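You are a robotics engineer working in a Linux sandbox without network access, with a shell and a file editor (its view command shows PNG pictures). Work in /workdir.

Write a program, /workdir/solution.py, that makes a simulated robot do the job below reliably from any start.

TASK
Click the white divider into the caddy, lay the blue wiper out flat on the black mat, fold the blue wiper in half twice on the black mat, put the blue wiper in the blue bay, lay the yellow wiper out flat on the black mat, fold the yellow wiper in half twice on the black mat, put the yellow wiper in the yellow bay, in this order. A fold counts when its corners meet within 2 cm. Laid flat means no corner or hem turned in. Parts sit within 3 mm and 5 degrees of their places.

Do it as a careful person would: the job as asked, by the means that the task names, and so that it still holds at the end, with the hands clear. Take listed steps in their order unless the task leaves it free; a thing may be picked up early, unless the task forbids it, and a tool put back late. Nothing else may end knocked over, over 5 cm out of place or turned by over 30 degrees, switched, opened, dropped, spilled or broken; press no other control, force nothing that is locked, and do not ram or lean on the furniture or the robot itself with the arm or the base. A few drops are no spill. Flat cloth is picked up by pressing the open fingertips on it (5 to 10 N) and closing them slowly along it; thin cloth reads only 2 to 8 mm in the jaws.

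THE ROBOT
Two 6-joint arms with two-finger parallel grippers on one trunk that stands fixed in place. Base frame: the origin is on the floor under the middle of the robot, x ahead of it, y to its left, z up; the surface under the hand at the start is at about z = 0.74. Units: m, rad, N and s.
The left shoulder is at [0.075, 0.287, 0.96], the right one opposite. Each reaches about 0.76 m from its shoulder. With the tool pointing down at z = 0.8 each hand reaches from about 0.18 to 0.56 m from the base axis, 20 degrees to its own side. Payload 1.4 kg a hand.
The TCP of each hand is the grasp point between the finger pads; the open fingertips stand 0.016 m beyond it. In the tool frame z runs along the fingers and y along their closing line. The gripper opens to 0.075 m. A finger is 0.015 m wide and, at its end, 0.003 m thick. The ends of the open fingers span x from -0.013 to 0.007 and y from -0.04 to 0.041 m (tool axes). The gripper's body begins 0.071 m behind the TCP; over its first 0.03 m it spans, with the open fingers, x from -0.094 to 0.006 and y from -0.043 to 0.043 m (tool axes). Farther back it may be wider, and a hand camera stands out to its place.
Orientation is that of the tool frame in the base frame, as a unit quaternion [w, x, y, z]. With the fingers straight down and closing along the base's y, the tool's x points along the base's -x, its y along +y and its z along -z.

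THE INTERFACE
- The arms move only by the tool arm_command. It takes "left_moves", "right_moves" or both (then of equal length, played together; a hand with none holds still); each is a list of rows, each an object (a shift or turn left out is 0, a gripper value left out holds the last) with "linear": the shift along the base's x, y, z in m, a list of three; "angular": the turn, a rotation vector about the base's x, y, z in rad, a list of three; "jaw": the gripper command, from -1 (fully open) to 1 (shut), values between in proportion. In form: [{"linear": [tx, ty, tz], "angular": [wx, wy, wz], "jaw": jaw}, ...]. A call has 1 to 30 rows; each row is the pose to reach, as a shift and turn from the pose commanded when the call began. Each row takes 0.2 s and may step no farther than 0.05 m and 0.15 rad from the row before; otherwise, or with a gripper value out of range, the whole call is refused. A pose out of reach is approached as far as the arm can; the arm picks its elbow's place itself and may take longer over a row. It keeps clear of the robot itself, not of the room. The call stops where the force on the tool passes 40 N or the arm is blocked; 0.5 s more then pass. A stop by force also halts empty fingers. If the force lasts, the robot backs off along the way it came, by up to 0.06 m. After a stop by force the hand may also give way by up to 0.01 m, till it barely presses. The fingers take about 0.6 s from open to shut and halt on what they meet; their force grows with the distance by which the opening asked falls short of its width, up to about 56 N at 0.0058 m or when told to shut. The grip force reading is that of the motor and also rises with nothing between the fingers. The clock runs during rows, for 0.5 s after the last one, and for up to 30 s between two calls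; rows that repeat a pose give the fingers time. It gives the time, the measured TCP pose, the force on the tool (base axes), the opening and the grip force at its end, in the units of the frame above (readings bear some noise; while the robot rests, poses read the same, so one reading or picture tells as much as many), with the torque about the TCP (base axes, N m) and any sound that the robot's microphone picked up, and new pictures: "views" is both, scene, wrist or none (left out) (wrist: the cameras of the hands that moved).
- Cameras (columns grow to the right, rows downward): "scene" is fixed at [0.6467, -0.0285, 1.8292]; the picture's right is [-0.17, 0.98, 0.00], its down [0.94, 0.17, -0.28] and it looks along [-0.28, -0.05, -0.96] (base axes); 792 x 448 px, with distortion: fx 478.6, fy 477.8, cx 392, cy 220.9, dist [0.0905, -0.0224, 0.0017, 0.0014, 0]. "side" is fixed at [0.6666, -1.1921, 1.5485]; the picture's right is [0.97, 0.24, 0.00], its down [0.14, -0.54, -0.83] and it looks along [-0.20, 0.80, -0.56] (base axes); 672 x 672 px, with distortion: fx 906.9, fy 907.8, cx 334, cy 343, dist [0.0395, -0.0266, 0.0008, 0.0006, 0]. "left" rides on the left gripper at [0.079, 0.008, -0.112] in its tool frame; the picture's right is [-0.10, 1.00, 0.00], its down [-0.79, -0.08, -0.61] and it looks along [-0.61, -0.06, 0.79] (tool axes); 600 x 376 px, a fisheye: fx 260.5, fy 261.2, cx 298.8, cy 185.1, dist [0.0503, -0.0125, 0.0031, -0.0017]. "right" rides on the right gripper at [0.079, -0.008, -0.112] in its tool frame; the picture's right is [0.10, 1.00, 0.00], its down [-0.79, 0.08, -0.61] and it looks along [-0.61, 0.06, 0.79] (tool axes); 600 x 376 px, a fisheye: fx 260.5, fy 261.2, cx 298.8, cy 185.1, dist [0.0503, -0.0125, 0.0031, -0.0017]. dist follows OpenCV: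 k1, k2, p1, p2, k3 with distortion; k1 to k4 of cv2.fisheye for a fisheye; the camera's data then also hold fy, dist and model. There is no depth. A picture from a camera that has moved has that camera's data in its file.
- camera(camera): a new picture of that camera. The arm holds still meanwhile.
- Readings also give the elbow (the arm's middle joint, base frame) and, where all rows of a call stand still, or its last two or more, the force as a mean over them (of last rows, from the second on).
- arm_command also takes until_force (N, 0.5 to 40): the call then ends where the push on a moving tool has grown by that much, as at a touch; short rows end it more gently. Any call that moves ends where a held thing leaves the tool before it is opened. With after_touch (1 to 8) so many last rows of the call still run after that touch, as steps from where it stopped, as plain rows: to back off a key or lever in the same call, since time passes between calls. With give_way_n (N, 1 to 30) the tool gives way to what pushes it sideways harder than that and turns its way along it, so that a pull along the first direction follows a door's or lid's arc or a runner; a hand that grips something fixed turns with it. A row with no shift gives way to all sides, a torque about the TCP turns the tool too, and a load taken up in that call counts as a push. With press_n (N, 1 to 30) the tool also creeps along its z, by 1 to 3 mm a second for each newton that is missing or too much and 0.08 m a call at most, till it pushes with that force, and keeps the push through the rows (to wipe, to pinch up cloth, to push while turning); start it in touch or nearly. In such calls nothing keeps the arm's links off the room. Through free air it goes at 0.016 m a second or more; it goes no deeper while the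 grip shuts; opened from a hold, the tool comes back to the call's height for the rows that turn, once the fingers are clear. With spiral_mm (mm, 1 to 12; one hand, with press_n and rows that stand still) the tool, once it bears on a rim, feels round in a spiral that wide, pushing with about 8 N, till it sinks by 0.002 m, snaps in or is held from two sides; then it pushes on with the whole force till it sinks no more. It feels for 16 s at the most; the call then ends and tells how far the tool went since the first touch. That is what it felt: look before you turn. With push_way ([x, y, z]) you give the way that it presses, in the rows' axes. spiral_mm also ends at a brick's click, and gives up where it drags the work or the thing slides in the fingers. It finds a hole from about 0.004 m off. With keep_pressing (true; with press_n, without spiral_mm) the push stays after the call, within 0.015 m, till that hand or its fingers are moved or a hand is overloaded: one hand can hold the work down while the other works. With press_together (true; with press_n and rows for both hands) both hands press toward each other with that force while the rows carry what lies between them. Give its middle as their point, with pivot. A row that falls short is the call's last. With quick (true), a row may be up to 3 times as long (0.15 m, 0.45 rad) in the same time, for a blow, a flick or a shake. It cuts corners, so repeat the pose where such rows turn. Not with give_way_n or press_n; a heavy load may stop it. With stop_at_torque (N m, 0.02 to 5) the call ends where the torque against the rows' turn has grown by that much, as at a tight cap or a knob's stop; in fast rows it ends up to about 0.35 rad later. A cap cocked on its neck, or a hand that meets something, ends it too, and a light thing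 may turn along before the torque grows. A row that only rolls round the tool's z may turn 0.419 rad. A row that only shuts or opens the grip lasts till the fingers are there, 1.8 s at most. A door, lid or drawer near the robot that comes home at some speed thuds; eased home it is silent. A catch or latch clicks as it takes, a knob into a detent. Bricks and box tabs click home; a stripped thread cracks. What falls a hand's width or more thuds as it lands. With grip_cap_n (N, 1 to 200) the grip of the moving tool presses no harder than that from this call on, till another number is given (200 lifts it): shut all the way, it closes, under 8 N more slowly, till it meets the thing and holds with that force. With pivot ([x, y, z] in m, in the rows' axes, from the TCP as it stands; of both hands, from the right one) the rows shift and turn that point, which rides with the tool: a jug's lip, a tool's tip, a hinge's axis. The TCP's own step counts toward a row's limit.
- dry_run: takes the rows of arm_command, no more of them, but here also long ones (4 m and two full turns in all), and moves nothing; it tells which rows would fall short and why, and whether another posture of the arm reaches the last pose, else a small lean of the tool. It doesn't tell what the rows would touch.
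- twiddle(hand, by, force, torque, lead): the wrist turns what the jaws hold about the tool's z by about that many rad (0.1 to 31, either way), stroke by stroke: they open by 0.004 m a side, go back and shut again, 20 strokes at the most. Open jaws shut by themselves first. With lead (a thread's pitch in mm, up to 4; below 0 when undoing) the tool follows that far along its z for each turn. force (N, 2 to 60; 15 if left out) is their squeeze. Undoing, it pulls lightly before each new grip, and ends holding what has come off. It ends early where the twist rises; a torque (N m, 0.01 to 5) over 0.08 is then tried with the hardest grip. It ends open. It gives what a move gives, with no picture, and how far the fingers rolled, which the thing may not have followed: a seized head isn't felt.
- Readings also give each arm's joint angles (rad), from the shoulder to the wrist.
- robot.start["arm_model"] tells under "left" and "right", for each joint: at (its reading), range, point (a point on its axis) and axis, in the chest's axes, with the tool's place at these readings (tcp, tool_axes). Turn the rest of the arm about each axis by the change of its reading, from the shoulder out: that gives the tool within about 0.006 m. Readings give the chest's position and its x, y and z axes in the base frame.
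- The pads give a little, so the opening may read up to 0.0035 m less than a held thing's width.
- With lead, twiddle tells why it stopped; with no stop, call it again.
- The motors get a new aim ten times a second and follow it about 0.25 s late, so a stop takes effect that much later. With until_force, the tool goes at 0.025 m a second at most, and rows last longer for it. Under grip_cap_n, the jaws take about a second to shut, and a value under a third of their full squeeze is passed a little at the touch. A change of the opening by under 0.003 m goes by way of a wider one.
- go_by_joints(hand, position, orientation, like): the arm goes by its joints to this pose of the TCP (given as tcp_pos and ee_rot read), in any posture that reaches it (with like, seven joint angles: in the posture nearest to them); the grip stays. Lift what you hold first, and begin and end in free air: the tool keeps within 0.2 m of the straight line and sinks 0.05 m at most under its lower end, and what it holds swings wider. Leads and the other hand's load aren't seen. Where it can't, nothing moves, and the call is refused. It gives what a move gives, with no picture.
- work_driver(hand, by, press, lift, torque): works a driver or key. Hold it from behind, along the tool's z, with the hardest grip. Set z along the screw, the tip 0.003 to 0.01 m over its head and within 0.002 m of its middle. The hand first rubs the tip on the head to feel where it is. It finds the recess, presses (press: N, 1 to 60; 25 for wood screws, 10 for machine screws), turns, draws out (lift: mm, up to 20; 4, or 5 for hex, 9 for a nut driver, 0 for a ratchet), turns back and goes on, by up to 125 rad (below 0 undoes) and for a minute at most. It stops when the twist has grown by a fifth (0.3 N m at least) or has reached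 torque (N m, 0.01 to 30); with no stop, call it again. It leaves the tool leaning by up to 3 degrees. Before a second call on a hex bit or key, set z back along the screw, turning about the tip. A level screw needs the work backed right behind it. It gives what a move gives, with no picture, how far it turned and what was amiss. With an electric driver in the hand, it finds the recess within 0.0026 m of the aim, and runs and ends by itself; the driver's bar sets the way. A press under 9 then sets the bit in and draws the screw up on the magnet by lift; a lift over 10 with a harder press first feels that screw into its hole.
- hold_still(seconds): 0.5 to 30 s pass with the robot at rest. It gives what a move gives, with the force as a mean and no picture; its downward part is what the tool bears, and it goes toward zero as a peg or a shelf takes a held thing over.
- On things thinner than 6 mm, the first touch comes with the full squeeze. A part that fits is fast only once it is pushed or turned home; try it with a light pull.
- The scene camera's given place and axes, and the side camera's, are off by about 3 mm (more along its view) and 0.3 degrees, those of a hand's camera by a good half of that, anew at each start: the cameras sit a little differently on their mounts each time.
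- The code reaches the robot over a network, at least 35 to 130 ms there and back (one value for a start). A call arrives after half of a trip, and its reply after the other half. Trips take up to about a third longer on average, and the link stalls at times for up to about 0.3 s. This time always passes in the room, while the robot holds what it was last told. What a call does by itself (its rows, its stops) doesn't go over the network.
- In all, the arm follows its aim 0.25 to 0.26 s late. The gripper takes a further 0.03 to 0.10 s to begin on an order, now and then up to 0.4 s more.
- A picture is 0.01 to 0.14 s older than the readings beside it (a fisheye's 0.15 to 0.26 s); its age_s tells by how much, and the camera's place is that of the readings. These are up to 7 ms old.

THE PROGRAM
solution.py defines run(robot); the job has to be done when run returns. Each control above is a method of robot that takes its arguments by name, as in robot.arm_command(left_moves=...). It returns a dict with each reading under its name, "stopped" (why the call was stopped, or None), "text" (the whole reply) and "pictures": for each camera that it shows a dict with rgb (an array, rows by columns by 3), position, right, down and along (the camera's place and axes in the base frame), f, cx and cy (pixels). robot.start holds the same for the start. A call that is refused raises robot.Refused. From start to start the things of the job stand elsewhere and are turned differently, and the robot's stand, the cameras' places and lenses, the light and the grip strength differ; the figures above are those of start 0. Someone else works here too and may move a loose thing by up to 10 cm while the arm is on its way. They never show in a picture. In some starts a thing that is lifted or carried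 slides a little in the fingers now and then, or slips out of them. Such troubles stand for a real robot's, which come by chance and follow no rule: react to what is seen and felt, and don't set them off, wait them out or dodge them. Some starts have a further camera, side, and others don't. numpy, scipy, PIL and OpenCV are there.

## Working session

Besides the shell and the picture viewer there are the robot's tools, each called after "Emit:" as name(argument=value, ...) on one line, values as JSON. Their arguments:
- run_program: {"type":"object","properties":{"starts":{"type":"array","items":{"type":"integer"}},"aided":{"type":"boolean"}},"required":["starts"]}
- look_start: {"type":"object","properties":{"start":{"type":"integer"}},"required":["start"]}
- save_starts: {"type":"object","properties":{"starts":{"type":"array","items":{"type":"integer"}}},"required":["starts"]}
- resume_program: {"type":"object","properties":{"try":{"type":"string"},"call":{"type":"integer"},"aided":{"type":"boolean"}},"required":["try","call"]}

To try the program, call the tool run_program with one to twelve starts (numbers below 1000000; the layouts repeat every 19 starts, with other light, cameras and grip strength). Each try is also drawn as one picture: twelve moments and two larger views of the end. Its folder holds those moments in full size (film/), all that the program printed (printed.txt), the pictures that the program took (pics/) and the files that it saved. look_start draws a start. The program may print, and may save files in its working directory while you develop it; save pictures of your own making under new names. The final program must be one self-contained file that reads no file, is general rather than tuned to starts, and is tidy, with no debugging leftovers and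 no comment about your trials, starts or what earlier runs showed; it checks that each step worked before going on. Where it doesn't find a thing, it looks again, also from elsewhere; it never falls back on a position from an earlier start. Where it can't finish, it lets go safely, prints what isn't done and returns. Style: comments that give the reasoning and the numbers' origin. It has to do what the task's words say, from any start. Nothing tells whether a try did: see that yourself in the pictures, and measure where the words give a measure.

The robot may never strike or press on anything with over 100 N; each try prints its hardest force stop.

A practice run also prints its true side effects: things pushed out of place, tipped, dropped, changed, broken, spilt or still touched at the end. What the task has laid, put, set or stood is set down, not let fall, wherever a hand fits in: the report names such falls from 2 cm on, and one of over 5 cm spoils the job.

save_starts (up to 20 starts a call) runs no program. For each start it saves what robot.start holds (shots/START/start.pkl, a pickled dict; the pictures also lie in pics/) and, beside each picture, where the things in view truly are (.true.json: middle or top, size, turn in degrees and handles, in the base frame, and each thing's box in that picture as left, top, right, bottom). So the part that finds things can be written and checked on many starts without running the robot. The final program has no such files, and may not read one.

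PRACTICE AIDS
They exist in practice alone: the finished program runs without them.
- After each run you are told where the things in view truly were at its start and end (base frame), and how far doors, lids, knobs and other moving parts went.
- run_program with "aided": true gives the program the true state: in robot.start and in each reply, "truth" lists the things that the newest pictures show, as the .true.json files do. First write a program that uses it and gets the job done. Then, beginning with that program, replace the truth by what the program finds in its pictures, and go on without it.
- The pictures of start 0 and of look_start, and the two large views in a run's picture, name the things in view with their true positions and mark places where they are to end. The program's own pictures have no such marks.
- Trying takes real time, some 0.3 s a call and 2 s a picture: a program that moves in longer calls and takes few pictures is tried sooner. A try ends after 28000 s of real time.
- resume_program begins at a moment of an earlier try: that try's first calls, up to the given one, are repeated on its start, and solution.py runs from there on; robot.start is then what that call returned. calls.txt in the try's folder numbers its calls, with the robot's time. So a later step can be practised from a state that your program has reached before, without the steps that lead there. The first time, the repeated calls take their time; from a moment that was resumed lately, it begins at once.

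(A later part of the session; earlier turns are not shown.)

```bash
cd /workdir; cat parts/30_arms.py parts/40_bench.py
```

```text
# ----------------------------------------------------------------------------------------------
# The arms. A pose is (place of the fingertips, orientation of the tool).
# ----------------------------------------------------------------------------------------------

HANDS = ("left", "right")
SIDE = {"left": 1, "right": -1}
TIP = np.array([-0.003, 0.0, 0.016])  # middle of the fingers' ends, from the TCP, in tool axes
OPEN = 0.075
POINT_DOWN = Rotation.from_matrix(np.diag([-1.0, 1.0, -1.0]))
# Link lengths and joint ranges, read off robot.start["arm_model"].
SHOULDER_OUT, SHOULDER_Z, UPPER_ARM, FOREARM, WRIST_LINK = 0.02, 0.96, 0.264, 0.2522, 0.074
WRIST_FROM_TCP = np.array([-0.0442, 0.0, -0.1665])
MOST_TWIST = 104  # the wrist rolls by 118 degrees either way; leaning the tool uses up the rest
# The hand's camera hangs under a tool that leans outward: at this tilt it clears the table by 2 cm.
LOW_TILT = 38
TRAVEL_Z = TABLE_Z + 0.075  # the divider and a crumpled wiper stand up to 66 mm high


def tool(yaw, tilt=0.0, roll=0.0):
    """Fingers down and closing across the heading yaw.

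    Their tips lean that way by tilt, and the wrist to the left of it by roll.
    """
    return Rotation.from_euler("ZXY", [yaw, -roll, -tilt], degrees=True) * POINT_DOWN


def lean(turn, way, angle):
    """The orientation with the wrist swung toward the heading way."""
    return Rotation.from_rotvec(toward(way + 90) * np.radians(angle)) * turn


def tool_angles(turn):
    """The yaw, tilt and roll from which tool() makes this orientation."""
    yaw, roll, tilt = (turn * POINT_DOWN).as_euler("ZXY", degrees=True)
    return yaw, -tilt, -roll


def hands_apart(poses):
    """Whether two grippers keep clear, each taken as 6 cm balls round body, camera and wrist."""
    balls = np.array([(-0.055, 0, -0.09), (0, 0, -0.09), (0.06, 0, -0.115), WRIST_FROM_TCP])
    one, other = (tip + turn.apply(balls - TIP) for tip, turn in poses)
    return norm(one[:, None] - other, axis=-1).min() > 0.12


class Hand:
    """One arm's reach, and what its camera has shown about the error of its readings."""

    # The error (rotation vector, shift) is taken as offsets of the six joints, plus the scene
    # camera's own offset, plus a part that changes over a hand's width, plus the gears' play.
    JOINT_SPREAD = np.radians([1.5, 2.5, 3.5, 4.0, 1.5, 2.5]) ** 2
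    FRAME_SPREAD = np.diag([0.006] * 3 + [0.006] * 3) ** 2
    LOCAL_SPREAD = np.diag([0.005] * 3 + [0.002] * 3) ** 2
    PLAY_SPREAD = np.diag([0.003] * 3 + [0.0015] * 3) ** 2

    def __init__(self, name, start):
        self.name = name
        self.base = at(start["arm_model"][name]["point"][0], SHOULDER_Z)
        self.sightings, self.weights = [], []

    def posture(self, tip, turn):
        """Inverse kinematics: least room to a joint's end (rad), the joints' axes and places."""
        axes = turn.as_matrix()
        wrist = tip + axes @ (WRIST_FROM_TCP - TIP)
        out = unit(at(wrist - self.base, 0))
        across = np.array([-out[1], out[0], 0.0])
        pitch = np.arctan2(axes[:, 2] @ out, axes[2, 2]) % (2 * np.pi)
        shoulder = self.base + SHOULDER_OUT * out
        knuckle = wrist - WRIST_LINK * (np.sin(pitch) * out + np.cos(pitch) * UP)
        span = knuckle - shoulder
        cosine = (span @ span - UPPER_ARM ** 2 - FOREARM ** 2) / (2 * UPPER_ARM * FOREARM)
        bend = np.arccos(min(max(cosine, -1), 1))
        lift = np.arctan2(span @ out, span[2]) - np.arctan2(FOREARM * np.sin(bend),
                                                            UPPER_ARM + FOREARM * np.cos(bend))
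        elbow = shoulder + UPPER_ARM * (np.sin(lift) * out + np.cos(lift) * UP)
        swing = np.sin(pitch) * UP - np.cos(pitch) * out
        # The elbow reads 0.24 rad when straight; it is kept 0.3 rad short of that singularity.
        room = min(bend - 0.3, 2.814 - bend, 2.059 - lift, 1.535 + lift,
                   1.535 - abs(pitch - lift - bend - 0.24),
                   2.059 - np.arccos(min(max(-axes[:, 0] @ swing, -1), 1)))
        return (room, np.array([UP, across, across, across, swing, axes[:, 2]]),
                np.array([self.base, shoulder, elbow, knuckle, wrist, wrist]))

    def bearing(self, point):
        return heading(point - self.base)

    def nearest_yaw(self, tip, yaw):
        """The yaw nearest to this one at which leaning the tool still adds to the reach."""
        return np.clip(yaw, self.bearing(tip) - 60, self.bearing(tip) + 60)

    def least_tilt(self, tip, yaw, least=0):
        """The least tilt with which the fingertips reach a place, or None."""
        if self.bearing(tip) * SIDE[self.name] < -57:
            return None  # farther across, the forearm would meet the trunk
        if abs(yaw - self.bearing(tip)) > MOST_TWIST:
            return None
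        most = min(80, LOW_TILT + 250 * max(tip[2] - TABLE_Z - 0.01, 0))
        error = self.error(tip, tool(yaw, least))
        read_tip, undo = tip - error[3:], Rotation.from_rotvec(-error[:3])
        for tilt in np.arange(min(least, most), most + 1, 2):
            if self.posture(read_tip, undo * tool(yaw, tilt))[0] > 0.13:
                return tilt
        return None

    def pose(self, tip, yaw, least=0):
        tilt = self.least_tilt(tip, yaw, least)
        return tip, tool(yaw, max(least, LOW_TILT) if tilt is None else tilt)

    def leaning(self, tip, turn):
        """The pose with its fingertips leant outward just as far as the reach needs."""
        axis = toward(self.bearing(tip) - 90)
        for angle in np.radians(np.arange(0, 62, 2)):
            pose = tip, Rotation.from_rotvec(angle * axis) * turn
            if self.posture(*self.corrected(pose, -1))[0] > 0.13:
                break
        return pose

    def _features(self, tip, turn):
        _, axes, places = self.posture(tip, turn)
        jacobian = np.hstack([axes, np.cross(axes, tip - places)]).T
        return jacobian, np.concatenate([tip / 0.12, turn.as_matrix().ravel() / 1.2])

    def _kinship(self, a, b):
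        near = np.exp(-0.5 * np.sum((a[1] - b[1]) ** 2))
        return (a[0] * self.JOINT_SPREAD) @ b[0].T + self.FRAME_SPREAD + near * self.LOCAL_SPREAD

    def error(self, tip, turn):
        """The expected error of the readings at a pose (Gaussian process regression)."""
        if not self.sightings:
            return np.zeros(6)
        here = self._features(tip, turn)
        error = sum(self._kinship(here, s[0]) @ w for s, w in zip(self.sightings, self.weights))
        # The play stays as last seen so long as the hand has hardly moved.
        still = np.exp(-0.5 * np.sum((here[1] - self.sightings[-1][0][1]) ** 2) / 0.6 ** 2)
        return error + still * self.PLAY_SPREAD @ self.weights[-1]

    def learn(self, tip, turn, error, spread):
        self.sightings = self.sightings[-19:] + [(self._features(tip, turn), error, spread)]
        matrix = np.block([[self._kinship(a[0], b[0]) + (a is b) * (a[2] + self.PLAY_SPREAD)
                            for b in self.sightings] for a in self.sightings])
        errors = np.concatenate([s[1] for s in self.sightings])
        self.weights = np.linalg.solve(matrix, errors).reshape(-1, 6)

    def corrected(self, pose, sign):
        """From a read pose to the true one (sign 1), or back (sign -1)."""
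        error = sign * self.error(*pose)
        return pose[0] + error[3:], Rotation.from_rotvec(error[:3]) * pose[1]


class Arms:
    """Moves the hands to true poses and gives pictures with true camera places."""

    def __init__(self, robot):
        self.robot, self.reply = robot, robot.start
        self.hand = {name: Hand(name, robot.start) for name in HANDS}
        self.commanded = {name: self.read(name) for name in HANDS}
        self.landmarks = self.grey_patch = None
        self.tint = {}

    def read(self, name):
        w, x, y, z = self.reply[name + "_ee_rot"]
        turn = Rotation.from_quat([x, y, z, w])
        return self.reply[name + "_tcp_pos"] + turn.apply(TIP), turn

    def where(self, name):
        return self.hand[name].corrected(self.read(name), 1)

    def gap(self, name):
        return self.reply[name + "_finger_gap"]

    def squeeze(self, name):
        return self.reply[name + "_grasp_force"]

    def heard(self):
        return self.reply["text"].partition("heard:")[2].partition("\n")[0]

    def push(self, name):
        """How hard the hand bears on what is under it."""
        return self.reply.get(name + "_mean force", self.reply[name + "_force"])[2]

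    def play(self, rows, views=None, **options):
        """Play each hand's rows of (fingertips, orientation, opening), given as they are read.

        Tells whether all of them were reached.
        """
        if "press_n" in options:
            options["push_way"] = [0, 0, -1]  # along leaning fingers it would skid
        while all(rows.values()):
            call = dict(options)
            for name in rows:
                tip, turn = self.commanded[name]
                moves = call[name + "_moves"] = []
                for to, to_turn, gap in rows[name][:30]:
                    shift = to - to_turn.apply(TIP) - tip + turn.apply(TIP)
                    moves.append({"linear": shift.tolist(),
                                  "angular": (to_turn * turn.inv()).as_rotvec().tolist()})
                    if gap is not None:
                        moves[-1]["jaw"] = float(np.clip(1 - 2 * gap / OPEN, -1, 1))
                    self.commanded[name] = to, to_turn
                if views and len(rows[name]) <= 30:
                    call["views"] = views
            self.reply = self.robot.arm_command(**call)
            text = self.reply["text"]
            short = bool(self.reply["stopped"]) or "out of reach" in text
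            if short or "press_n" in options:
                self.settle(rows)
            # Cloth that only settles in the jaws stops a call too; the caller checks its grip.
            stirred = re.search(r"stopped in row (\d+).*left the tool", text)
            if short and not stirred:
                return False
            rows = {name: r[int(stirred[1]) if stirred else 30:] for name, r in rows.items()}
            if stirred and all(rows.values()):  # the arm was behind its rows when it stopped
                bridge = self.rows_through({name: r[0][:2] for name, r in rows.items()}, 0.2, None)
                rows = {name: bridge[name][:-1] + rows[name] for name in rows}
        return True

    def rows_through(self, ways, speed, gap):
        rows, last = {name: [] for name in ways}, dict(self.commanded)
        gaps = gap if isinstance(gap, dict) else dict.fromkeys(ways, gap)
        for stage in zip(*map(listed, ways.values())):
            goal = dict(zip(ways, stage))
            shift = {name: goal[name][0] - last[name][0] for name in ways}
            swing = {name: (goal[name][1] * last[name][1].inv()).as_rotvec() for name in ways}
            # A row lasts 0.2 s and may turn 0.15 rad.
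            count = max(int(max(norm(shift[name]) / (0.2 * speed), norm(swing[name]) / 0.12))
                        for name in ways) + 1
            for name, share in itertools.product(ways, np.arange(1, count + 1) / count):
                rows[name].append((last[name][0] + share * shift[name],
                                   Rotation.from_rotvec(share * swing[name]) * last[name][1],
                                   gaps[name]))
            last = goal
        return rows

    def move(self, ways, **options):
        """Move hands together through true poses: ways holds a pose or a list for each hand."""
        return self.glide({name: [self.hand[name].corrected(pose, -1) for pose in listed(way)]
                           for name, way in ways.items()}, **options)

    def glide(self, ways, speed=0.15, gap=None, rest=0, **options):
        """The same for poses as they are read; rest rows at the end let the arm catch up."""
        rows = self.rows_through(ways, speed, gap)
        if options.get("views"):
            rest = max(rest, 3)  # the arm and the picture are each a quarter of a second late
        return self.play({name: r + r[-1:] * rest for name, r in rows.items()}, **options)

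    def travel(self, goals, **options):
        """Go to poses in arcs round the shoulders, high enough to pass over everything."""
        ways = {}
        for name, (goal, goal_turn) in goals.items():
            hand, ends = self.hand[name], (self.where(name), (goal, goal_turn))
            floor = TRAVEL_Z if norm((goal - ends[0][0])[:2]) > 0.03 else 0
            ends = np.array([(hand.bearing(tip), norm((tip - hand.base)[:2]), max(tip[2], floor),
                              *tool_angles(turn)) for tip, turn in ends])
            ends[:, 3] = ends[:, 0] + np.clip(wrap(ends[:, 3] - ends[:, 0]), -MOST_TWIST, MOST_TWIST)
            ways[name] = [hand.leaning(at(hand.base + radius * toward(bearing), z), tool(*turn))
                          for bearing, radius, z, *turn in np.linspace(*ends, 5)]
            ways[name].append((goal, goal_turn))
        done = self.move(ways, speed=0.22, rest=1, **options)
        self.settle(goals)
        return done

    def untangle(self, name, tip, turn):
        """Let the robot find its own way to a pose, where a straight one has failed."""
        try:
            self.reply = self.robot.go_by_joints(hand=name, position=(tip - turn.apply(TIP)).tolist(),
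                                                 orientation=np.roll(turn.as_quat(), 1).tolist())
        except self.robot.Refused as refusal:
            print(f"The {name} arm finds no way: {refusal}")
        self.settle([name])

    def stay(self, names, gaps, **options):
        """Hold the pose for one row for each opening in gaps (None leaves the fingers be)."""
        return self.play({name: [(*self.commanded[name], gap) for gap in gaps] for name in names},
                         **options)

    def rise(self, names, height, **options):
        """Lift straight up, leaning the tool only where the reach needs it."""
        poses = {name: self.where(name) for name in names}
        done = self.move({name: self.hand[name].leaning(tip + height * UP, turn)
                          for name, (tip, turn) in poses.items()}, **options)
        self.settle(names)
        return done

    def settle(self, names):
        """In free air the arm rests where it is told: this sheds what pressing left unknown."""
        self.commanded.update({name: self.read(name) for name in names})

    def picture(self, camera):
        """The picture that came with the last move, or a new one, without its colour cast."""
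        cam = self.reply["pictures"].pop(camera, None)
        cam = dict(cam or self.robot.camera(camera=camera)["pictures"][camera])
        cam["clear"] = np.ones(cam["rgb"].shape[:2], bool)
        if camera in HANDS:
            cam["clear"] = clear_of_gripper(cam, *self.read(camera), self.gap(camera))
        if camera not in self.tint and self.grey_patch is not None:
            seen = sample(cam["rgb"] * cam["clear"][..., None], project(cam, self.grey_patch))
            grey = seen[(seen.min(-1) > 25) & (seen.min(-1) > 0.7 * seen.max(-1))]
            if len(grey) > 400:
                self.tint[camera] = np.float32(grey.mean() / grey.mean(0))
        cam["rgb"] = cam["rgb"] * self.tint.get(camera, np.ones(3, np.float32))
        return cam

    def look(self, name, landmarks=None):
        """A picture of the hand's camera at its true place; the hand learns from it."""
        cam, hand, (tip, turn) = self.picture(name), self.hand[name], self.read(name)
        guess = hand.error(tip, turn)
        edges = (landmarks or self.landmarks)(displaced(cam, guess, tip)["position"])
        # Unseen, the hand may be 6 degrees (30 pixels) off; later, a degree or two.
        angle, shift, reaches = 0.06, 0.012, (30, 20, 10, 5, 3, 3)
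        if len(hand.sightings) > 1:
            angle, shift, reaches = 0.015, 0.006, (12, 7, 4, 3)
        error, information, fitted = fit_edges(lambda x: displaced(cam, x, tip), edge_layers(cam),
                                               edges, guess,
                                               np.diag([angle] * 3 + [shift] * 3) ** 2, reaches)
        if len(fitted) >= 35:
            hand.learn(tip, turn, error, np.linalg.inv(information / 2 + np.eye(6) * 100))
        cam["located"] = len(fitted) >= 100
        if not cam["located"]:
            error = hand.error(tip, turn)
        cam["hand"] = tip + error[3:], Rotation.from_rotvec(error[:3]) * turn
        return displaced(cam, error, tip)


def clear_of_gripper(cam, tip, turn, gap):
    """The pixels of a hand's camera that lie inside its image circle and beside the gripper."""
    g = gap / 2
    # Hulls, in tool axes, that just cover a finger and the gripper's body in the picture.
    finger = np.array([(0.004, g - 0.001, 0.018), (0.004, g + 0.005, 0.018),
                       (0.008, g + 0.013, -0.03), (0.012, g + 0.021, -0.068),
                       (0.004, g + 0.02, -0.082), (-0.055, g - 0.002, -0.068),
                       (0.008, g - 0.001, -0.068)])
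    body = [(0.008, s * y, z) for s in (1, -1)
            for y, z in ((0.044, -0.071), (0, -0.071), (0.04, -0.095), (0.03, -0.125))]
    clear = np.zeros(cam["rgb"].shape[:2], np.uint8)
    cv2.circle(clear, (round(cam["cx"]), round(cam["cy"])), clear.shape[1] // 2 - 2, 1, -1)
    for solid in (finger, finger * [1, -1, 1], body):
        pixels = project(cam, tip + turn.apply(solid - TIP))
        cv2.fillConvexPoly(clear, cv2.convexHull(pixels.astype(np.int32)), 0)
    return clear > 0


# ----------------------------------------------------------------------------------------------
# The rigid things on the bench. Their sizes were measured on the parts themselves.
# ----------------------------------------------------------------------------------------------

MAT_SIZE, MAT_Z = (0.43, 0.40), TABLE_Z + 0.003
CADDY_SIZE, CADDY_FLOOR_Z, CADDY_RIM_Z = (0.374, 0.184), TABLE_Z + 0.004, TABLE_Z + 0.036
LABEL_SIZE, LABEL_Z = (0.15, 0.15), TABLE_Z + 0.007  # one on each bay's floor
BAYS = {"blue": -0.096, "yellow": 0.096}  # from the caddy's middle along its length
BENCH_LOW, BENCH_HIGH = (0.1, -0.85), (1.0, 0.8)  # a little more than the two arms can reach
PARKED = {name: (np.array([0.11, 0.57 * SIDE[name], 0.93]), tool(65 * SIDE[name]))
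          for name in HANDS}  # beside the robot, where no arm hides the bench


def seek(view, score, angles):
    """Place, heading and value of the best match of a pattern of rectangles.

    score(mean) gives the pattern's value at each cell, where mean(image, size, ahead, aside)
    is the image's mean over a rectangle that lies so far from the cell in the pattern's axes.
    """
    def mean(image, size, ahead=0.0, aside=0.0):
        cells = int(np.hypot(abs(ahead) + size[0] / 2, abs(aside) + size[1] / 2) / view.pitch) + 1
        x, y = np.mgrid[-cells:cells + 1, -cells:cells + 1] * view.pitch
        c, s, _ = toward(angle)
        inside = np.minimum(size[0] / 2 - np.abs(c * x + s * y - ahead),
                            size[1] / 2 - np.abs(c * y - s * x - aside))
        kernel = np.clip(inside / view.pitch + 0.5, 0, 1)
        return cv2.filter2D(image.astype(np.float32), -1, kernel / kernel.sum())

    best = (None, None, -np.inf)
    for angle in angles:
        value = score(mean)
        cell = np.unravel_index(value.argmax(), value.shape)
        if value[cell] > best[2]:
            best = (view.points[cell], float(angle), float(value[cell]))
    return best


def morph(mask, operation, cells):
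    disc = cv2.getStructuringElement(cv2.MORPH_ELLIPSE, (2 * cells + 1,) * 2)
    return cv2.morphologyEx(mask.astype(np.uint8), operation, disc) > 0


def fit_level(cam, edges, middle, reaches=(6, 4, 3, 2)):
    """How far edges must be shifted and turned about middle to fit, and how many then do."""
    def cam_of(x):
        return displaced(cam, -np.array([0, 0, x[2], x[0], x[1], 0]), middle + at(x, 0))

    x, _, fitted = fit_edges(cam_of, edge_layers(cam), edges, np.zeros(3),
                             np.diag([0.02, 0.02, 0.1]) ** 2, reaches)
    return at(x, 0), np.degrees(x[2]), fitted


class Bench:
    """Where the table top, the mat and the caddy are."""

    def __init__(self, cam):
        view = TopView(cam, BENCH_LOW, BENCH_HIGH, MAT_Z, 0.005)
        green = morph(greenish(view.rgb, 0.06) & view.seen, cv2.MORPH_OPEN, 2)
        if green.sum() * view.pitch ** 2 < 0.1:
            raise Trouble("the table top is not in view")
        dark = (view.rgb.max(-1) < 0.65 * np.median(view.rgb[green, 1])) & view.seen
        dark = np.where(coloured(view.rgb), 0.7, dark)  # a wiper may be lying on it
        rim = np.add(MAT_SIZE, 0.1)
        middle, angle, _ = seek(view, lambda mean: mean(dark, MAT_SIZE) + 2 * mean(green, rim)
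                                - 2 * mean(green, MAT_SIZE), range(-90, 90, 3))
        shift, turn, fitted = fit_level(cam, self._mat_edges(middle, angle), middle)
        if len(fitted) < 80:  # of about 200 points round the mat
            raise Trouble("the mat is not in view")
        self.mat, self.mat_angle = middle + shift, angle + turn
        self.mat_outline = rectangle(self.mat, *MAT_SIZE, self.mat_angle)
        self.table, table_edges = self._table(cam, view.points, green)
        self.fixed_edges = np.vstack([self._mat_edges(self.mat, self.mat_angle), *table_edges])
        self.caddy = self.caddy_angle = None
        self.empty_bays = list(BAYS)

    @staticmethod
    def _mat_edges(middle, angle):
        return edge_points(rectangle(middle, *MAT_SIZE, angle), False, GREEN_EDGE, 0.008)

    @staticmethod
    def _table(cam, points, green):
        """The outline of the table that the robot faces, and those of its sides that show."""
        spans = [values[counts > 0.25 * counts.max()][[0, -1]] for values, counts in
                 ((points[:, 0, 0], green.sum(1)), (points[0, :, 1], green.sum(0)))]
        outline = rectangle(at(np.mean(spans, 1), TABLE_Z), *np.ptp(spans, axis=1), 0)
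        edges, sides = edge_points(outline, True, GREEN_EDGE, 0.015), []
        for quarter in range(4):
            side = edges[edges[:, 3:6] @ toward(90 * quarter) > 0.9]
            pivot = side[:, :3].mean(0)
            shift, turn, fitted = fit_level(cam, side, pivot)
            spin = Rotation.from_euler("z", turn, degrees=True)
            side[:, :3] = pivot + shift + spin.apply(side[:, :3] - pivot)
            if len(fitted) >= 20:
                sides.append(side[fitted.min():fitted.max() + 1])
        return outline, sides

    def caddy_edges(self, middle, angle, eye):
        """The caddy's outline and its labels' borders, so far as the walls let eye see them."""
        middle = at(middle, LABEL_Z)
        walls = edge_points(rectangle(middle, *CADDY_SIZE, angle), False, GREEN_EDGE, 0.008)
        from_outside = ((eye - walls[:, :3]) * walls[:, 3:6]).sum(1) > 0
        walls[:, 2] = np.where(from_outside, TABLE_Z, CADDY_RIM_Z)
        bare = [middle + BAYS[colour] * toward(angle) for colour in self.empty_bays]
        labels = np.reshape([edge_points(rectangle(label, *LABEL_SIZE, angle), True, LABEL_EDGE, 0.005)
                             for label in bare], (-1, walls.shape[1]))
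        at_rim = mix(labels[:, :3], eye, (CADDY_RIM_Z - LABEL_Z) / (eye[2] - LABEL_Z))
        in_sight = depth_inside(rectangle(middle, *CADDY_SIZE, angle), at_rim) > 0.007
        return np.vstack([walls, labels[in_sight]])

    def find_caddy(self, cam):
        """The caddy is a frame of dark walls round two labels; it heads to the yellow one."""
        view = TopView(cam, BENCH_LOW, BENCH_HIGH, mix(TABLE_Z, CADDY_RIM_Z, 0.5), 0.005)
        light = np.log(view.rgb.max(-1) + 20)
        light[~view.seen] = np.median(light[view.seen])
        length, width = CADDY_SIZE

        def frame(mean):
            def wall(size, ahead, aside):
                inner, on, outer = (mean(light, size, ahead + d * np.sign(ahead),
                                         aside + d * np.sign(aside)) for d in (-0.04, -0.004, 0.02))
                return np.clip(np.minimum(inner, outer) - on, 0, 0.5)
            return sum(wall((0.008, 0.12), s * length / 2, 0) + wall((0.3, 0.008), 0, s * width / 2)
                       for s in (1, -1)) / 2

        middle, angle, value = seek(view, frame, range(-90, 90, 3))
        if value < 0.6:  # four plain walls give 1
            raise Trouble("the caddy is not in view")
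        middle = at(middle, CADDY_FLOOR_Z)
        warmth = (view.rgb[..., 0] - view.rgb[..., 2]) * np.sign((view.points - middle)
                                                                 @ toward(angle))
        if warmth[depth_inside(rectangle(middle, *CADDY_SIZE, angle), view.points) > 0].sum() < 0:
            angle = wrap(angle + 180)
        shift, turn, _ = fit_level(cam, self.caddy_edges(middle, angle, cam["position"]), middle)
        self.caddy, self.caddy_angle = middle + shift, angle + turn

    def caddy_outline(self):
        return rectangle(self.caddy, *CADDY_SIZE, self.caddy_angle)

    def bay(self, colour):
        return self.caddy + toward(self.caddy_angle) * BAYS[colour]

    def ground(self, point):
        if depth_inside(self.caddy_outline(), point) > 0:
            return LABEL_Z
        return MAT_Z if depth_inside(self.mat_outline, point) > 0 else TABLE_Z

    def caddy_landmarks(self, eye):
        return self.caddy_edges(self.caddy, self.caddy_angle, eye)

    def landmarks(self, eye):
        return np.vstack([self.fixed_edges, self.caddy_landmarks(eye)])


class Workplace:
    """The arms together with what they know of the bench."""

    def __init__(self, robot):
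        self.arms = Arms(robot)
        self.bench = Bench(self.overview())
        self.arms.grey_patch = TopView.grid(self.bench.mat - 0.14, self.bench.mat + 0.14, MAT_Z,
                                            0.005)
        cam = self.overview()  # now without its colour cast
        self.bench = Bench(cam)
        self.bench.find_caddy(cam)
        self.arms.landmarks = self.bench.landmarks

    def park(self, names=HANDS, views=None):
        away = {name: PARKED[name] for name in names
                if norm(self.arms.where(name)[0] - PARKED[name][0]) > 0.05}
        if away and not self.arms.travel(away, views=views):
            for name, pose in away.items():
                if not self.arms.travel({name: pose}):
                    self.arms.untangle(name, *pose)

    def overview(self):
        self.park(views="scene")
        return self.arms.picture("scene")

    def viewpoints(self, name):
        """Pictures in which to seek a thing: the scene camera's, then a hand's from high up."""
        yield self.overview()
        for yaw in (0, -45 * SIDE[name], 30 * SIDE[name]):
            tip = at(self.arms.hand[name].base + 0.3 * toward(yaw), TABLE_Z + 0.2)
            self.arms.travel({name: (tip, tool(yaw))}, gap=OPEN, views="wrist")
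            yield self.arms.look(name)
```

```bash
cd /workdir; cat parts/50_divider.py parts/60_outline.py
```

```text
# ----------------------------------------------------------------------------------------------
# The divider: a 3 mm plate on two feet, with a grip bar on the middle of its upper edge.
# ----------------------------------------------------------------------------------------------

PLATE_HEIGHT, BAR_HEIGHT, FOOT_OFFSET = 0.054, 0.062, 0.055


def whiteness(rgb):
    """Higher on the divider, even in the hand's shadow, than on the table or the mat."""
    red, green, blue = np.moveaxis(np.log(rgb + 15), -1, 0)
    return green + 2 * np.minimum(red - green, 0.05) - 2 * np.maximum(np.abs(red - blue) - 0.3, 0)


def find_bar(cam, bench, ruled_out=()):
    """The top of the standing divider's 80 by 14 mm bar and its heading, or None."""
    def streak(view):
        white = whiteness(view.rgb)
        free = morph(view.seen, cv2.MORPH_ERODE, round(0.012 / view.pitch))
        free &= ~morph(coloured(view.rgb), cv2.MORPH_DILATE, round(0.006 / view.pitch))
        free &= depth_inside(bench.table, view.points) > 0.04
        free &= depth_inside(bench.caddy_outline(), view.points) < 0  # its lettering would match
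        for place in ruled_out:
            free &= norm(view.points - place, axis=-1) > 0.04

        def score(mean):
            sides = [mean(white, (0.018, 0.003), ahead, 0.004 * side)
                     - mean(white, (0.018, 0.005), ahead, 0.012 * side)
                     for ahead in (-0.029, -0.01, 0.01, 0.029) for side in (1, -1)]
            ends = [sum(mean(white, (0.01, 0.003), 0.033 * end, 0.004 * side)
                        - mean(white, (0.008, 0.003), 0.044 * end, 0.005 * side)
                        for side in (1, -1)) / 2 for end in (1, -1)]
            return free * np.maximum(sides + 2 * ends, 0).prod(0) ** (1 / 12)
        return score

    view = TopView(cam, BENCH_LOW, BENCH_HIGH, TABLE_Z + BAR_HEIGHT - 0.001, 0.003)
    top, angle, _ = seek(view, streak(view), range(-90, 90, 9))
    view = TopView(cam, top - 0.07, top + 0.07, top[2], 0.001)
    top, angle, contrast = seek(view, streak(view), angle + np.arange(-7, 7.1))
    print("TEST bar", top, angle, contrast)
    return (top, angle) if contrast > 0.2 else None


def find_plate(cam, middle, angle, reach=0.012, least=0.27):
    """The middle of the divider's lower edge and its heading, from a guess at both, or None.

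    The rear foot lies straight under the hand's camera, out of the hand's shadow. It tells the
    place along the plate; the plate's upper edge above it tells the place across, and the turn.
    """
    foot = middle - toward(angle) * FOOT_OFFSET
    low, high = (TopView(cam, foot - reach - 0.025, foot + reach + 0.025, foot[2] + z, 0.0004)
                 for z in (0.002, PLATE_HEIGHT))
    white, light = whiteness(low.rgb), np.log(high.rgb[..., 0] + 15)

    def score(mean):
        lugs = [mean(white, (0.004, 0.005), 0.0055 * end, 0.009 * side)
                - mean(white, (0.004, 0.005), 0.0105 * end, 0.009 * side)
                for end in (1, -1) for side in (1, -1)]
        ridge = [mean(light, (0.016, 0.003), ahead) - mean(light, (0.016, 0.002), ahead, aside)
                 for ahead in (-0.008, 0.008) for aside in (-0.003, 0.003)]
        near = norm((low.points - foot)[..., :2], axis=-1) < reach
        return near * np.maximum(lugs + ridge, 0).prod(0) ** (1 / 8)

    foot, angle, contrast = seek(low, score, angle + np.arange(-6, 6.1, 1))
    print("TEST plate", (at(foot + toward(angle) * FOOT_OFFSET, middle[2]) - middle) * 1e3, angle, contrast)
    return (at(foot + toward(angle) * FOOT_OFFSET, middle[2]), angle) if contrast > least else None


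class DividerStep:
    """The right hand stands the divider between the ribs in the middle of the caddy's sides."""

    GRIP_DEPTH = 0.028  # the pads still cover the 16 mm bar after it has slid by a centimetre
    CARRY_HEIGHT = 0.056  # 20 mm over the caddy's rim
    GAP = 0.036

    def __init__(self, work):
        self.work, self.arms, self.bench = work, work.arms, work.bench
        self.hand = work.arms.hand["right"]
        self.ruled_out = []
        self.in_hand = self.level = None

    def run(self):
        for _ in range(6):
            try:
                self.pick_up(*self.locate())
                self.seat()
                self.let_go()
                return self.check()
            except Trouble as trouble:
                print(f"Divider: {trouble}; starting over.")
                self.put_aside()
        raise Trouble("the divider is not clicked in")

    def locate(self):
        """The middle of the divider's foot and its heading, as seen from close above."""
        self.bench.find_caddy(self.work.overview())
        for cam in self.work.viewpoints("right"):
            found = find_bar(cam, self.bench, self.ruled_out)
            if found:
                break
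        top, angle = need(found, "it is nowhere to be seen standing")
        bearing = self.hand.bearing(top)
        found = at(top, self.bench.ground(top)), bearing + wrap(angle - bearing, 180)
        self.ruled_out = self.ruled_out[-1:] + [top]
        for height in (0.05, 0.012):
            over = self.hand.pose(found[0] + (BAR_HEIGHT + height) * UP, found[1])
            need(self.arms.travel({"right": over}, gap=self.GAP, views="wrist"), "out of reach")
            found = need(find_plate(self.arms.look("right"), *found, 0.018), "it is not there")
        self.ruled_out = []
        return found

    def pick_up(self, foot, angle):
        arms, grip = self.arms, foot + (BAR_HEIGHT - self.GRIP_DEPTH) * UP
        turn = self.hand.pose(grip + self.CARRY_HEIGHT * UP, angle)[1]
        need(arms.move({"right": (grip, turn)}, speed=0.05, rest=1), "the hand was blocked")
        arms.stay(["right"], [0.025, 0.016, 0, 0, 0], views="wrist")
        need(0.01 < arms.gap("right") < 0.017, "the fingers missed its bar")
        cam = arms.look("right")
        foot, angle = find_plate(cam, foot, angle) or (foot, angle)
        tip, turn = cam["hand"]
        self.in_hand = turn.inv().apply(foot - tip)
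        self.level = tool(0, tool_angles(turn)[1])
        arms.move({"right": (tip + self.CARRY_HEIGHT * UP, turn)}, speed=0.08, views="wrist")
        self.see_held(arms.look("right"))

    def held_foot(self, pose=None):
        tip, turn = pose or self.arms.where("right")
        return tip + turn.apply(self.in_hand)

    def pose_for(self, foot, angle):
        turn = Rotation.from_euler("z", angle, degrees=True) * self.level
        return foot - turn.apply(self.in_hand), turn

    def see_held(self, cam):
        """Where the held divider's foot is. Askew by 5 degrees, it would show 4 mm aside."""
        need(self.arms.gap("right") > 0.01, "it slipped out")
        held, angle = self.held_foot(cam["hand"]), tool_angles(cam["hand"][1])[0]
        foot, _ = need(find_plate(cam, held, angle, least=0.15), "it has slid in the fingers")
        slid = (foot - held) @ toward(angle)  # the pads leave it no play across
        need(abs(slid) < 0.005, "it has slid in the fingers")
        return held + slid * toward(angle)

    def seat(self):
        """Line it up by the caddy's own edges, feel for both slots, and press it home."""
        arms, bench = self.arms, self.bench
        goal = at(bench.caddy, CADDY_RIM_Z + 0.014)
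        angle = max((wrap(bench.caddy_angle + s) for s in (90, -90)),
                    key=lambda a: self.hand.posture(*self.pose_for(goal, a))[0] - a / 1000)
        high = self.pose_for(at(goal, TABLE_Z + self.CARRY_HEIGHT), angle)
        for _ in range(3):
            need(arms.move({"right": high}, speed=0.1, views="wrist"), "the way was blocked")
            for looks_left in range(5, -1, -1):
                cam = arms.look("right", bench.caddy_landmarks)
                need(cam["located"], "the caddy is not where it was")
                miss = goal - self.see_held(cam)
                if norm(miss[:2]) < 0.001 or not looks_left:
                    break
                tip, turn = arms.commanded["right"]
                arms.glide({"right": (tip + miss, high[1] * cam["hand"][1].inv() * turn)},
                           views="wrist")
            if self.press_home():
                return
        raise Trouble("it does not go into the slots")

    def press_home(self):
        arms, heard = self.arms, ""
        for rows, options in ((7, dict(press_n=4)), (10, dict(press_n=15, spiral_mm=5))):
            arms.stay(["right"], [None] * rows, **options)
            heard += arms.heard()
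        if self.held_foot()[2] > CADDY_FLOOR_Z + 0.012 and not heard:
            return False  # still on the rim, where a harder push would only skew it
        arms.stay(["right"], [None] * 8, press_n=20)
        print("TEST depth", self.held_foot()[2] - CADDY_FLOOR_Z, heard, arms.heard())
        return "snap" in heard + arms.heard() or self.held_foot()[2] < CADDY_FLOOR_Z + 0.001

    def let_go(self):
        """Take the push off first, or the hand would drop as its fingers open."""
        tip, turn = self.arms.commanded["right"]
        self.arms.play({"right": [(tip + 0.003 * UP, turn, gap)
                                  for gap in (None, None, 0.02, 0.04, 0.04)]})
        self.arms.rise(["right"], 0.045, speed=0.08, views="wrist")
        self.in_hand = None

    def check(self):
        cam = self.arms.look("right", self.bench.caddy_landmarks)
        angle = tool_angles(self.arms.where("right")[1])[0]
        foot, angle = need(find_plate(cam, self.bench.caddy, angle), "it is not in its slots")
        need(norm(foot - self.bench.caddy) < 0.005
             and abs(wrap(angle - self.bench.caddy_angle - 90, 180)) < 5, "it sits askew")

    def put_aside(self):
        """Stand a divider that is still in the hand on the mat, where nothing is in its way."""
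        arms = self.arms
        if self.in_hand is not None and arms.gap("right") > 0.01:
            spot = at(mix(self.bench.mat, self.hand.base, 0.2), MAT_Z)
            arms.rise(["right"], TABLE_Z + 0.08 - self.held_foot()[2], speed=0.08, rest=1)
            arms.move({"right": [self.pose_for(spot + z * UP, 0) for z in (0.08, 0.025)]},
                      speed=0.08)
            arms.stay(["right"], [None] * 15, press_n=5)  # this also rights it in the fingers
        if arms.gap("right") < 0.02:
            self.let_go()


# ----------------------------------------------------------------------------------------------
# Seeing a wiper: a square of stiffish cloth, known by its colour and read by its outline.
# ----------------------------------------------------------------------------------------------

WIPER_SIDE, PLY = 0.285, 0.0025


def hue(view, colour):
    """How much of the colour each point has: in grey levels, and as 1 for cloth, 0 for the mat."""
    red, _, blue = np.moveaxis(cv2.GaussianBlur(view.rgb, (0, 0), 1), -1, 0)
    tint, usual = (blue - red, 0.44) if colour == "blue" else (red - blue, 0.66)
    return tint, tint / (blue + red + 20) / usual


def cloth_mask(view, colour):
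    """Where a top view shows the colour, with the border halfway through the lens's blur."""
    tint, share = hue(view, colour)
    rough, blur = share > 0.57, round(0.003 / view.pitch)
    border = morph(rough, cv2.MORPH_GRADIENT, blur)
    full = cv2.dilate(tint, np.ones((2 * blur + 5,) * 2))
    return np.where(border, tint > 0.45 * full, rough) & view.seen


class Corner:
    """A corner of an outline, with the directions in which its two edges leave it."""

    def __init__(self, points, index):
        # The edges are read from 6 to 24 mm off the corner, where the lens has not rounded them.
        edges = [points[(index + s * np.arange(3, 13)) % len(points)] for s in (1, -1)]
        self.ahead, self.back = (unit(np.polyfit(np.arange(10), e, 1)[0]) for e in edges)
        self.index, self.tip = index, points[index]
        self.angle = (heading(self.back) - heading(self.ahead)) % 360
        self.inward = heading(self.ahead) + self.angle / 2
        normals = np.cross(UP, [self.ahead, self.back])
        offsets = [(e - self.tip) @ n for e, n in zip(edges, normals)]
        beyond = np.linalg.lstsq(normals, np.mean(offsets, 1), rcond=0.2)[0]
        self.tip = self.tip + beyond
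        # A corner of the cloth itself is square and pointed; the end of a pleat is round.
        self.doubt = (((self.angle - 90) / 22) ** 2 + (max(norm(beyond) - 0.002, 0) / 0.003) ** 2
                      + (np.std(offsets, 1).max() / 0.0008) ** 2)


class Outline:
    """What shows of a wiper from above."""

    STEP = 0.002

    def __init__(self, view, mask):
        self.view, self.mask = view, mask
        self.share = mask.sum() * (view.pitch / WIPER_SIDE) ** 2  # 1 when it lies flat
        self.middle = view.points[mask].mean(0)
        self.depth = cv2.distanceTransform(mask.astype(np.uint8), cv2.DIST_L2, 5) * view.pitch
        contours, _ = cv2.findContours(mask.astype(np.uint8), cv2.RETR_EXTERNAL,
                                       cv2.CHAIN_APPROX_NONE)
        ring = gaussian_filter1d(view.place(max(contours, key=len)), 1.5, axis=0, mode="wrap")
        way = np.cumsum(norm(ring - np.roll(ring, 1, axis=0), axis=1))
        self.points = np.column_stack([np.interp(np.arange(0, way[-1], self.STEP), way, axis,
                                                 period=way[-1]) for axis in ring.T])
        ahead, back = (np.roll(self.points, s, axis=0) - self.points for s in (-8, 8))
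        self.bend = wrap(heading(ahead.T) - heading(-back.T))  # anticlockwise: above 0 if convex
        peaks = (self.bend == maximum_filter1d(self.bend, 15, mode="wrap")) & (self.bend > 35)
        self.corners = [Corner(self.points, index) for index in np.flatnonzero(peaks)]

    @classmethod
    def find(cls, cam, bench, colour):
        """The wiper-sized patch of the colour nearest to the mat, outside the caddy, or None."""
        low, high = BENCH_LOW, BENCH_HIGH
        for pitch in (0.003, 0.001):
            view = TopView(cam, low, high, MAT_Z + PLY, pitch)
            mask = cloth_mask(view, colour) & (depth_inside(bench.caddy_outline(), view.points) < 0)
            _, labels = cv2.connectedComponents(morph(mask, cv2.MORPH_OPEN, 2).astype(np.uint8))
            shares = np.bincount(labels.ravel())[1:] * (pitch / WIPER_SIDE) ** 2
            sized = 1 + np.flatnonzero((shares > 0.08) & (shares < 1.2))
            distances = [norm(view.points[labels == label].mean(0) - bench.mat) for label in sized]
            if min(distances, default=1) > 0.6:  # beyond that, it is somebody else's cloth
                return None
            patch = labels == sized[np.argmin(distances)]
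            low, high = view.points[patch].min(0) - 0.06, view.points[patch].max(0) + 0.06
        return cls(view, binary_fill_holes(patch))

    def hems(self):
        """(doubt, corner, next corner) for stretches that may be a whole hem, likeliest first."""
        found = []
        for first, second in itertools.permutations(self.corners, 2):
            steps = (second.index - first.index) % len(self.points)
            short = WIPER_SIDE - steps * self.STEP  # waves take up some of its length
            if -0.03 < short < 0.15:
                bend = np.roll(self.bend, -first.index)[10:steps - 9]
                kinks = (min(bend.min(), 0) / 30) ** 2 + (max(bend.max(), 0) / 60) ** 2
                found.append((first.doubt + second.doubt + kinks + (short / 0.06) ** 2,
                              first, second))
        return sorted(found, key=lambda hem: hem[0])


class Quad:
    """The four-cornered figure that a spread or folded wiper's outline makes.

    Its corners run anticlockwise: near right, far right, far left, near left.
    """

    def __init__(self, outline):
        points = outline.points
        middle, size, angle = cv2.minAreaRect(points[:, :2].astype(np.float32))
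        corners = np.roll(rectangle(at(middle, points[0, 2]), *size, angle),
                          round(angle / 90), axis=0)
        for _ in range(2):
            corners = np.array([meeting(points, corner, corners[[i - 1, i - 3]] - corner,
                                        (0.022, 0.07))  # far enough off to skip a turned-in tip
                                for i, corner in enumerate(corners)])
        self.corners, self.middle = corners, corners.mean(0)
        edges = np.roll(corners, -1, axis=0) - corners
        self.sides = norm(edges, axis=1)
        self.shear = (norm(corners[2] - corners[0]) - norm(corners[3] - corners[1])) / 2 ** 0.5
        self.angle = np.average(wrap(heading(edges.T) - [0, 90, 180, 270]), weights=self.sides)
        apart = norm(points[:, None] - corners, axis=-1)
        self.outs = self.angle + np.array([-135, -45, 45, 135])
        outs = np.array([toward(out) for out in self.outs])
        reach, aside = points @ outs.T, points @ np.cross(UP, outs).T
        # The outline's width 5 mm short of each tip: 15 mm with blur, twice that if turned in.
        self.bluntness = np.ma.array(aside, mask=reach < reach.max(0) - 0.005).ptp(0).filled()
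        self.waviness = np.abs(depth_inside(corners, points[apart.min(1) > 0.025])).max(initial=0)


def meeting(points, corner, ways, span):
    """Where two edges meet that leave about corner in these directions, read over span from it."""
    normals, offsets = [], []
    for along in map(unit, ways):
        across = np.cross(UP, along)
        s, t = (points - corner) @ along, (points - corner) @ across
        near = (s > span[0]) & (s < span[1]) & (np.abs(t) < 0.8 * s)
        slope, offset = np.polyfit(s[near], t[near], 1) if near.sum() > 9 else (0, 0)
        normals.append(across - np.clip(slope, -0.5, 0.5) * along)
        offsets.append(offset)
    return corner + np.linalg.lstsq(normals, offsets, rcond=None)[0]


def corner_in(cam, colour, guess, out):
    """The tip of the cloth's corner that points in the heading out, within 6 cm of guess."""
    view = TopView(cam, guess - 0.06, guess + 0.06, MAT_Z + PLY, 0.001)
    _, share = hue(view, colour)  # in a hand's shadow it falls to a third
    points = view.points[morph((share > 0.33) & view.seen, cv2.MORPH_OPEN, 1)]
    need(len(points) > 100, "it has been moved")
    return points[np.argsort(points @ toward(out))[-3:]].mean(0)
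```

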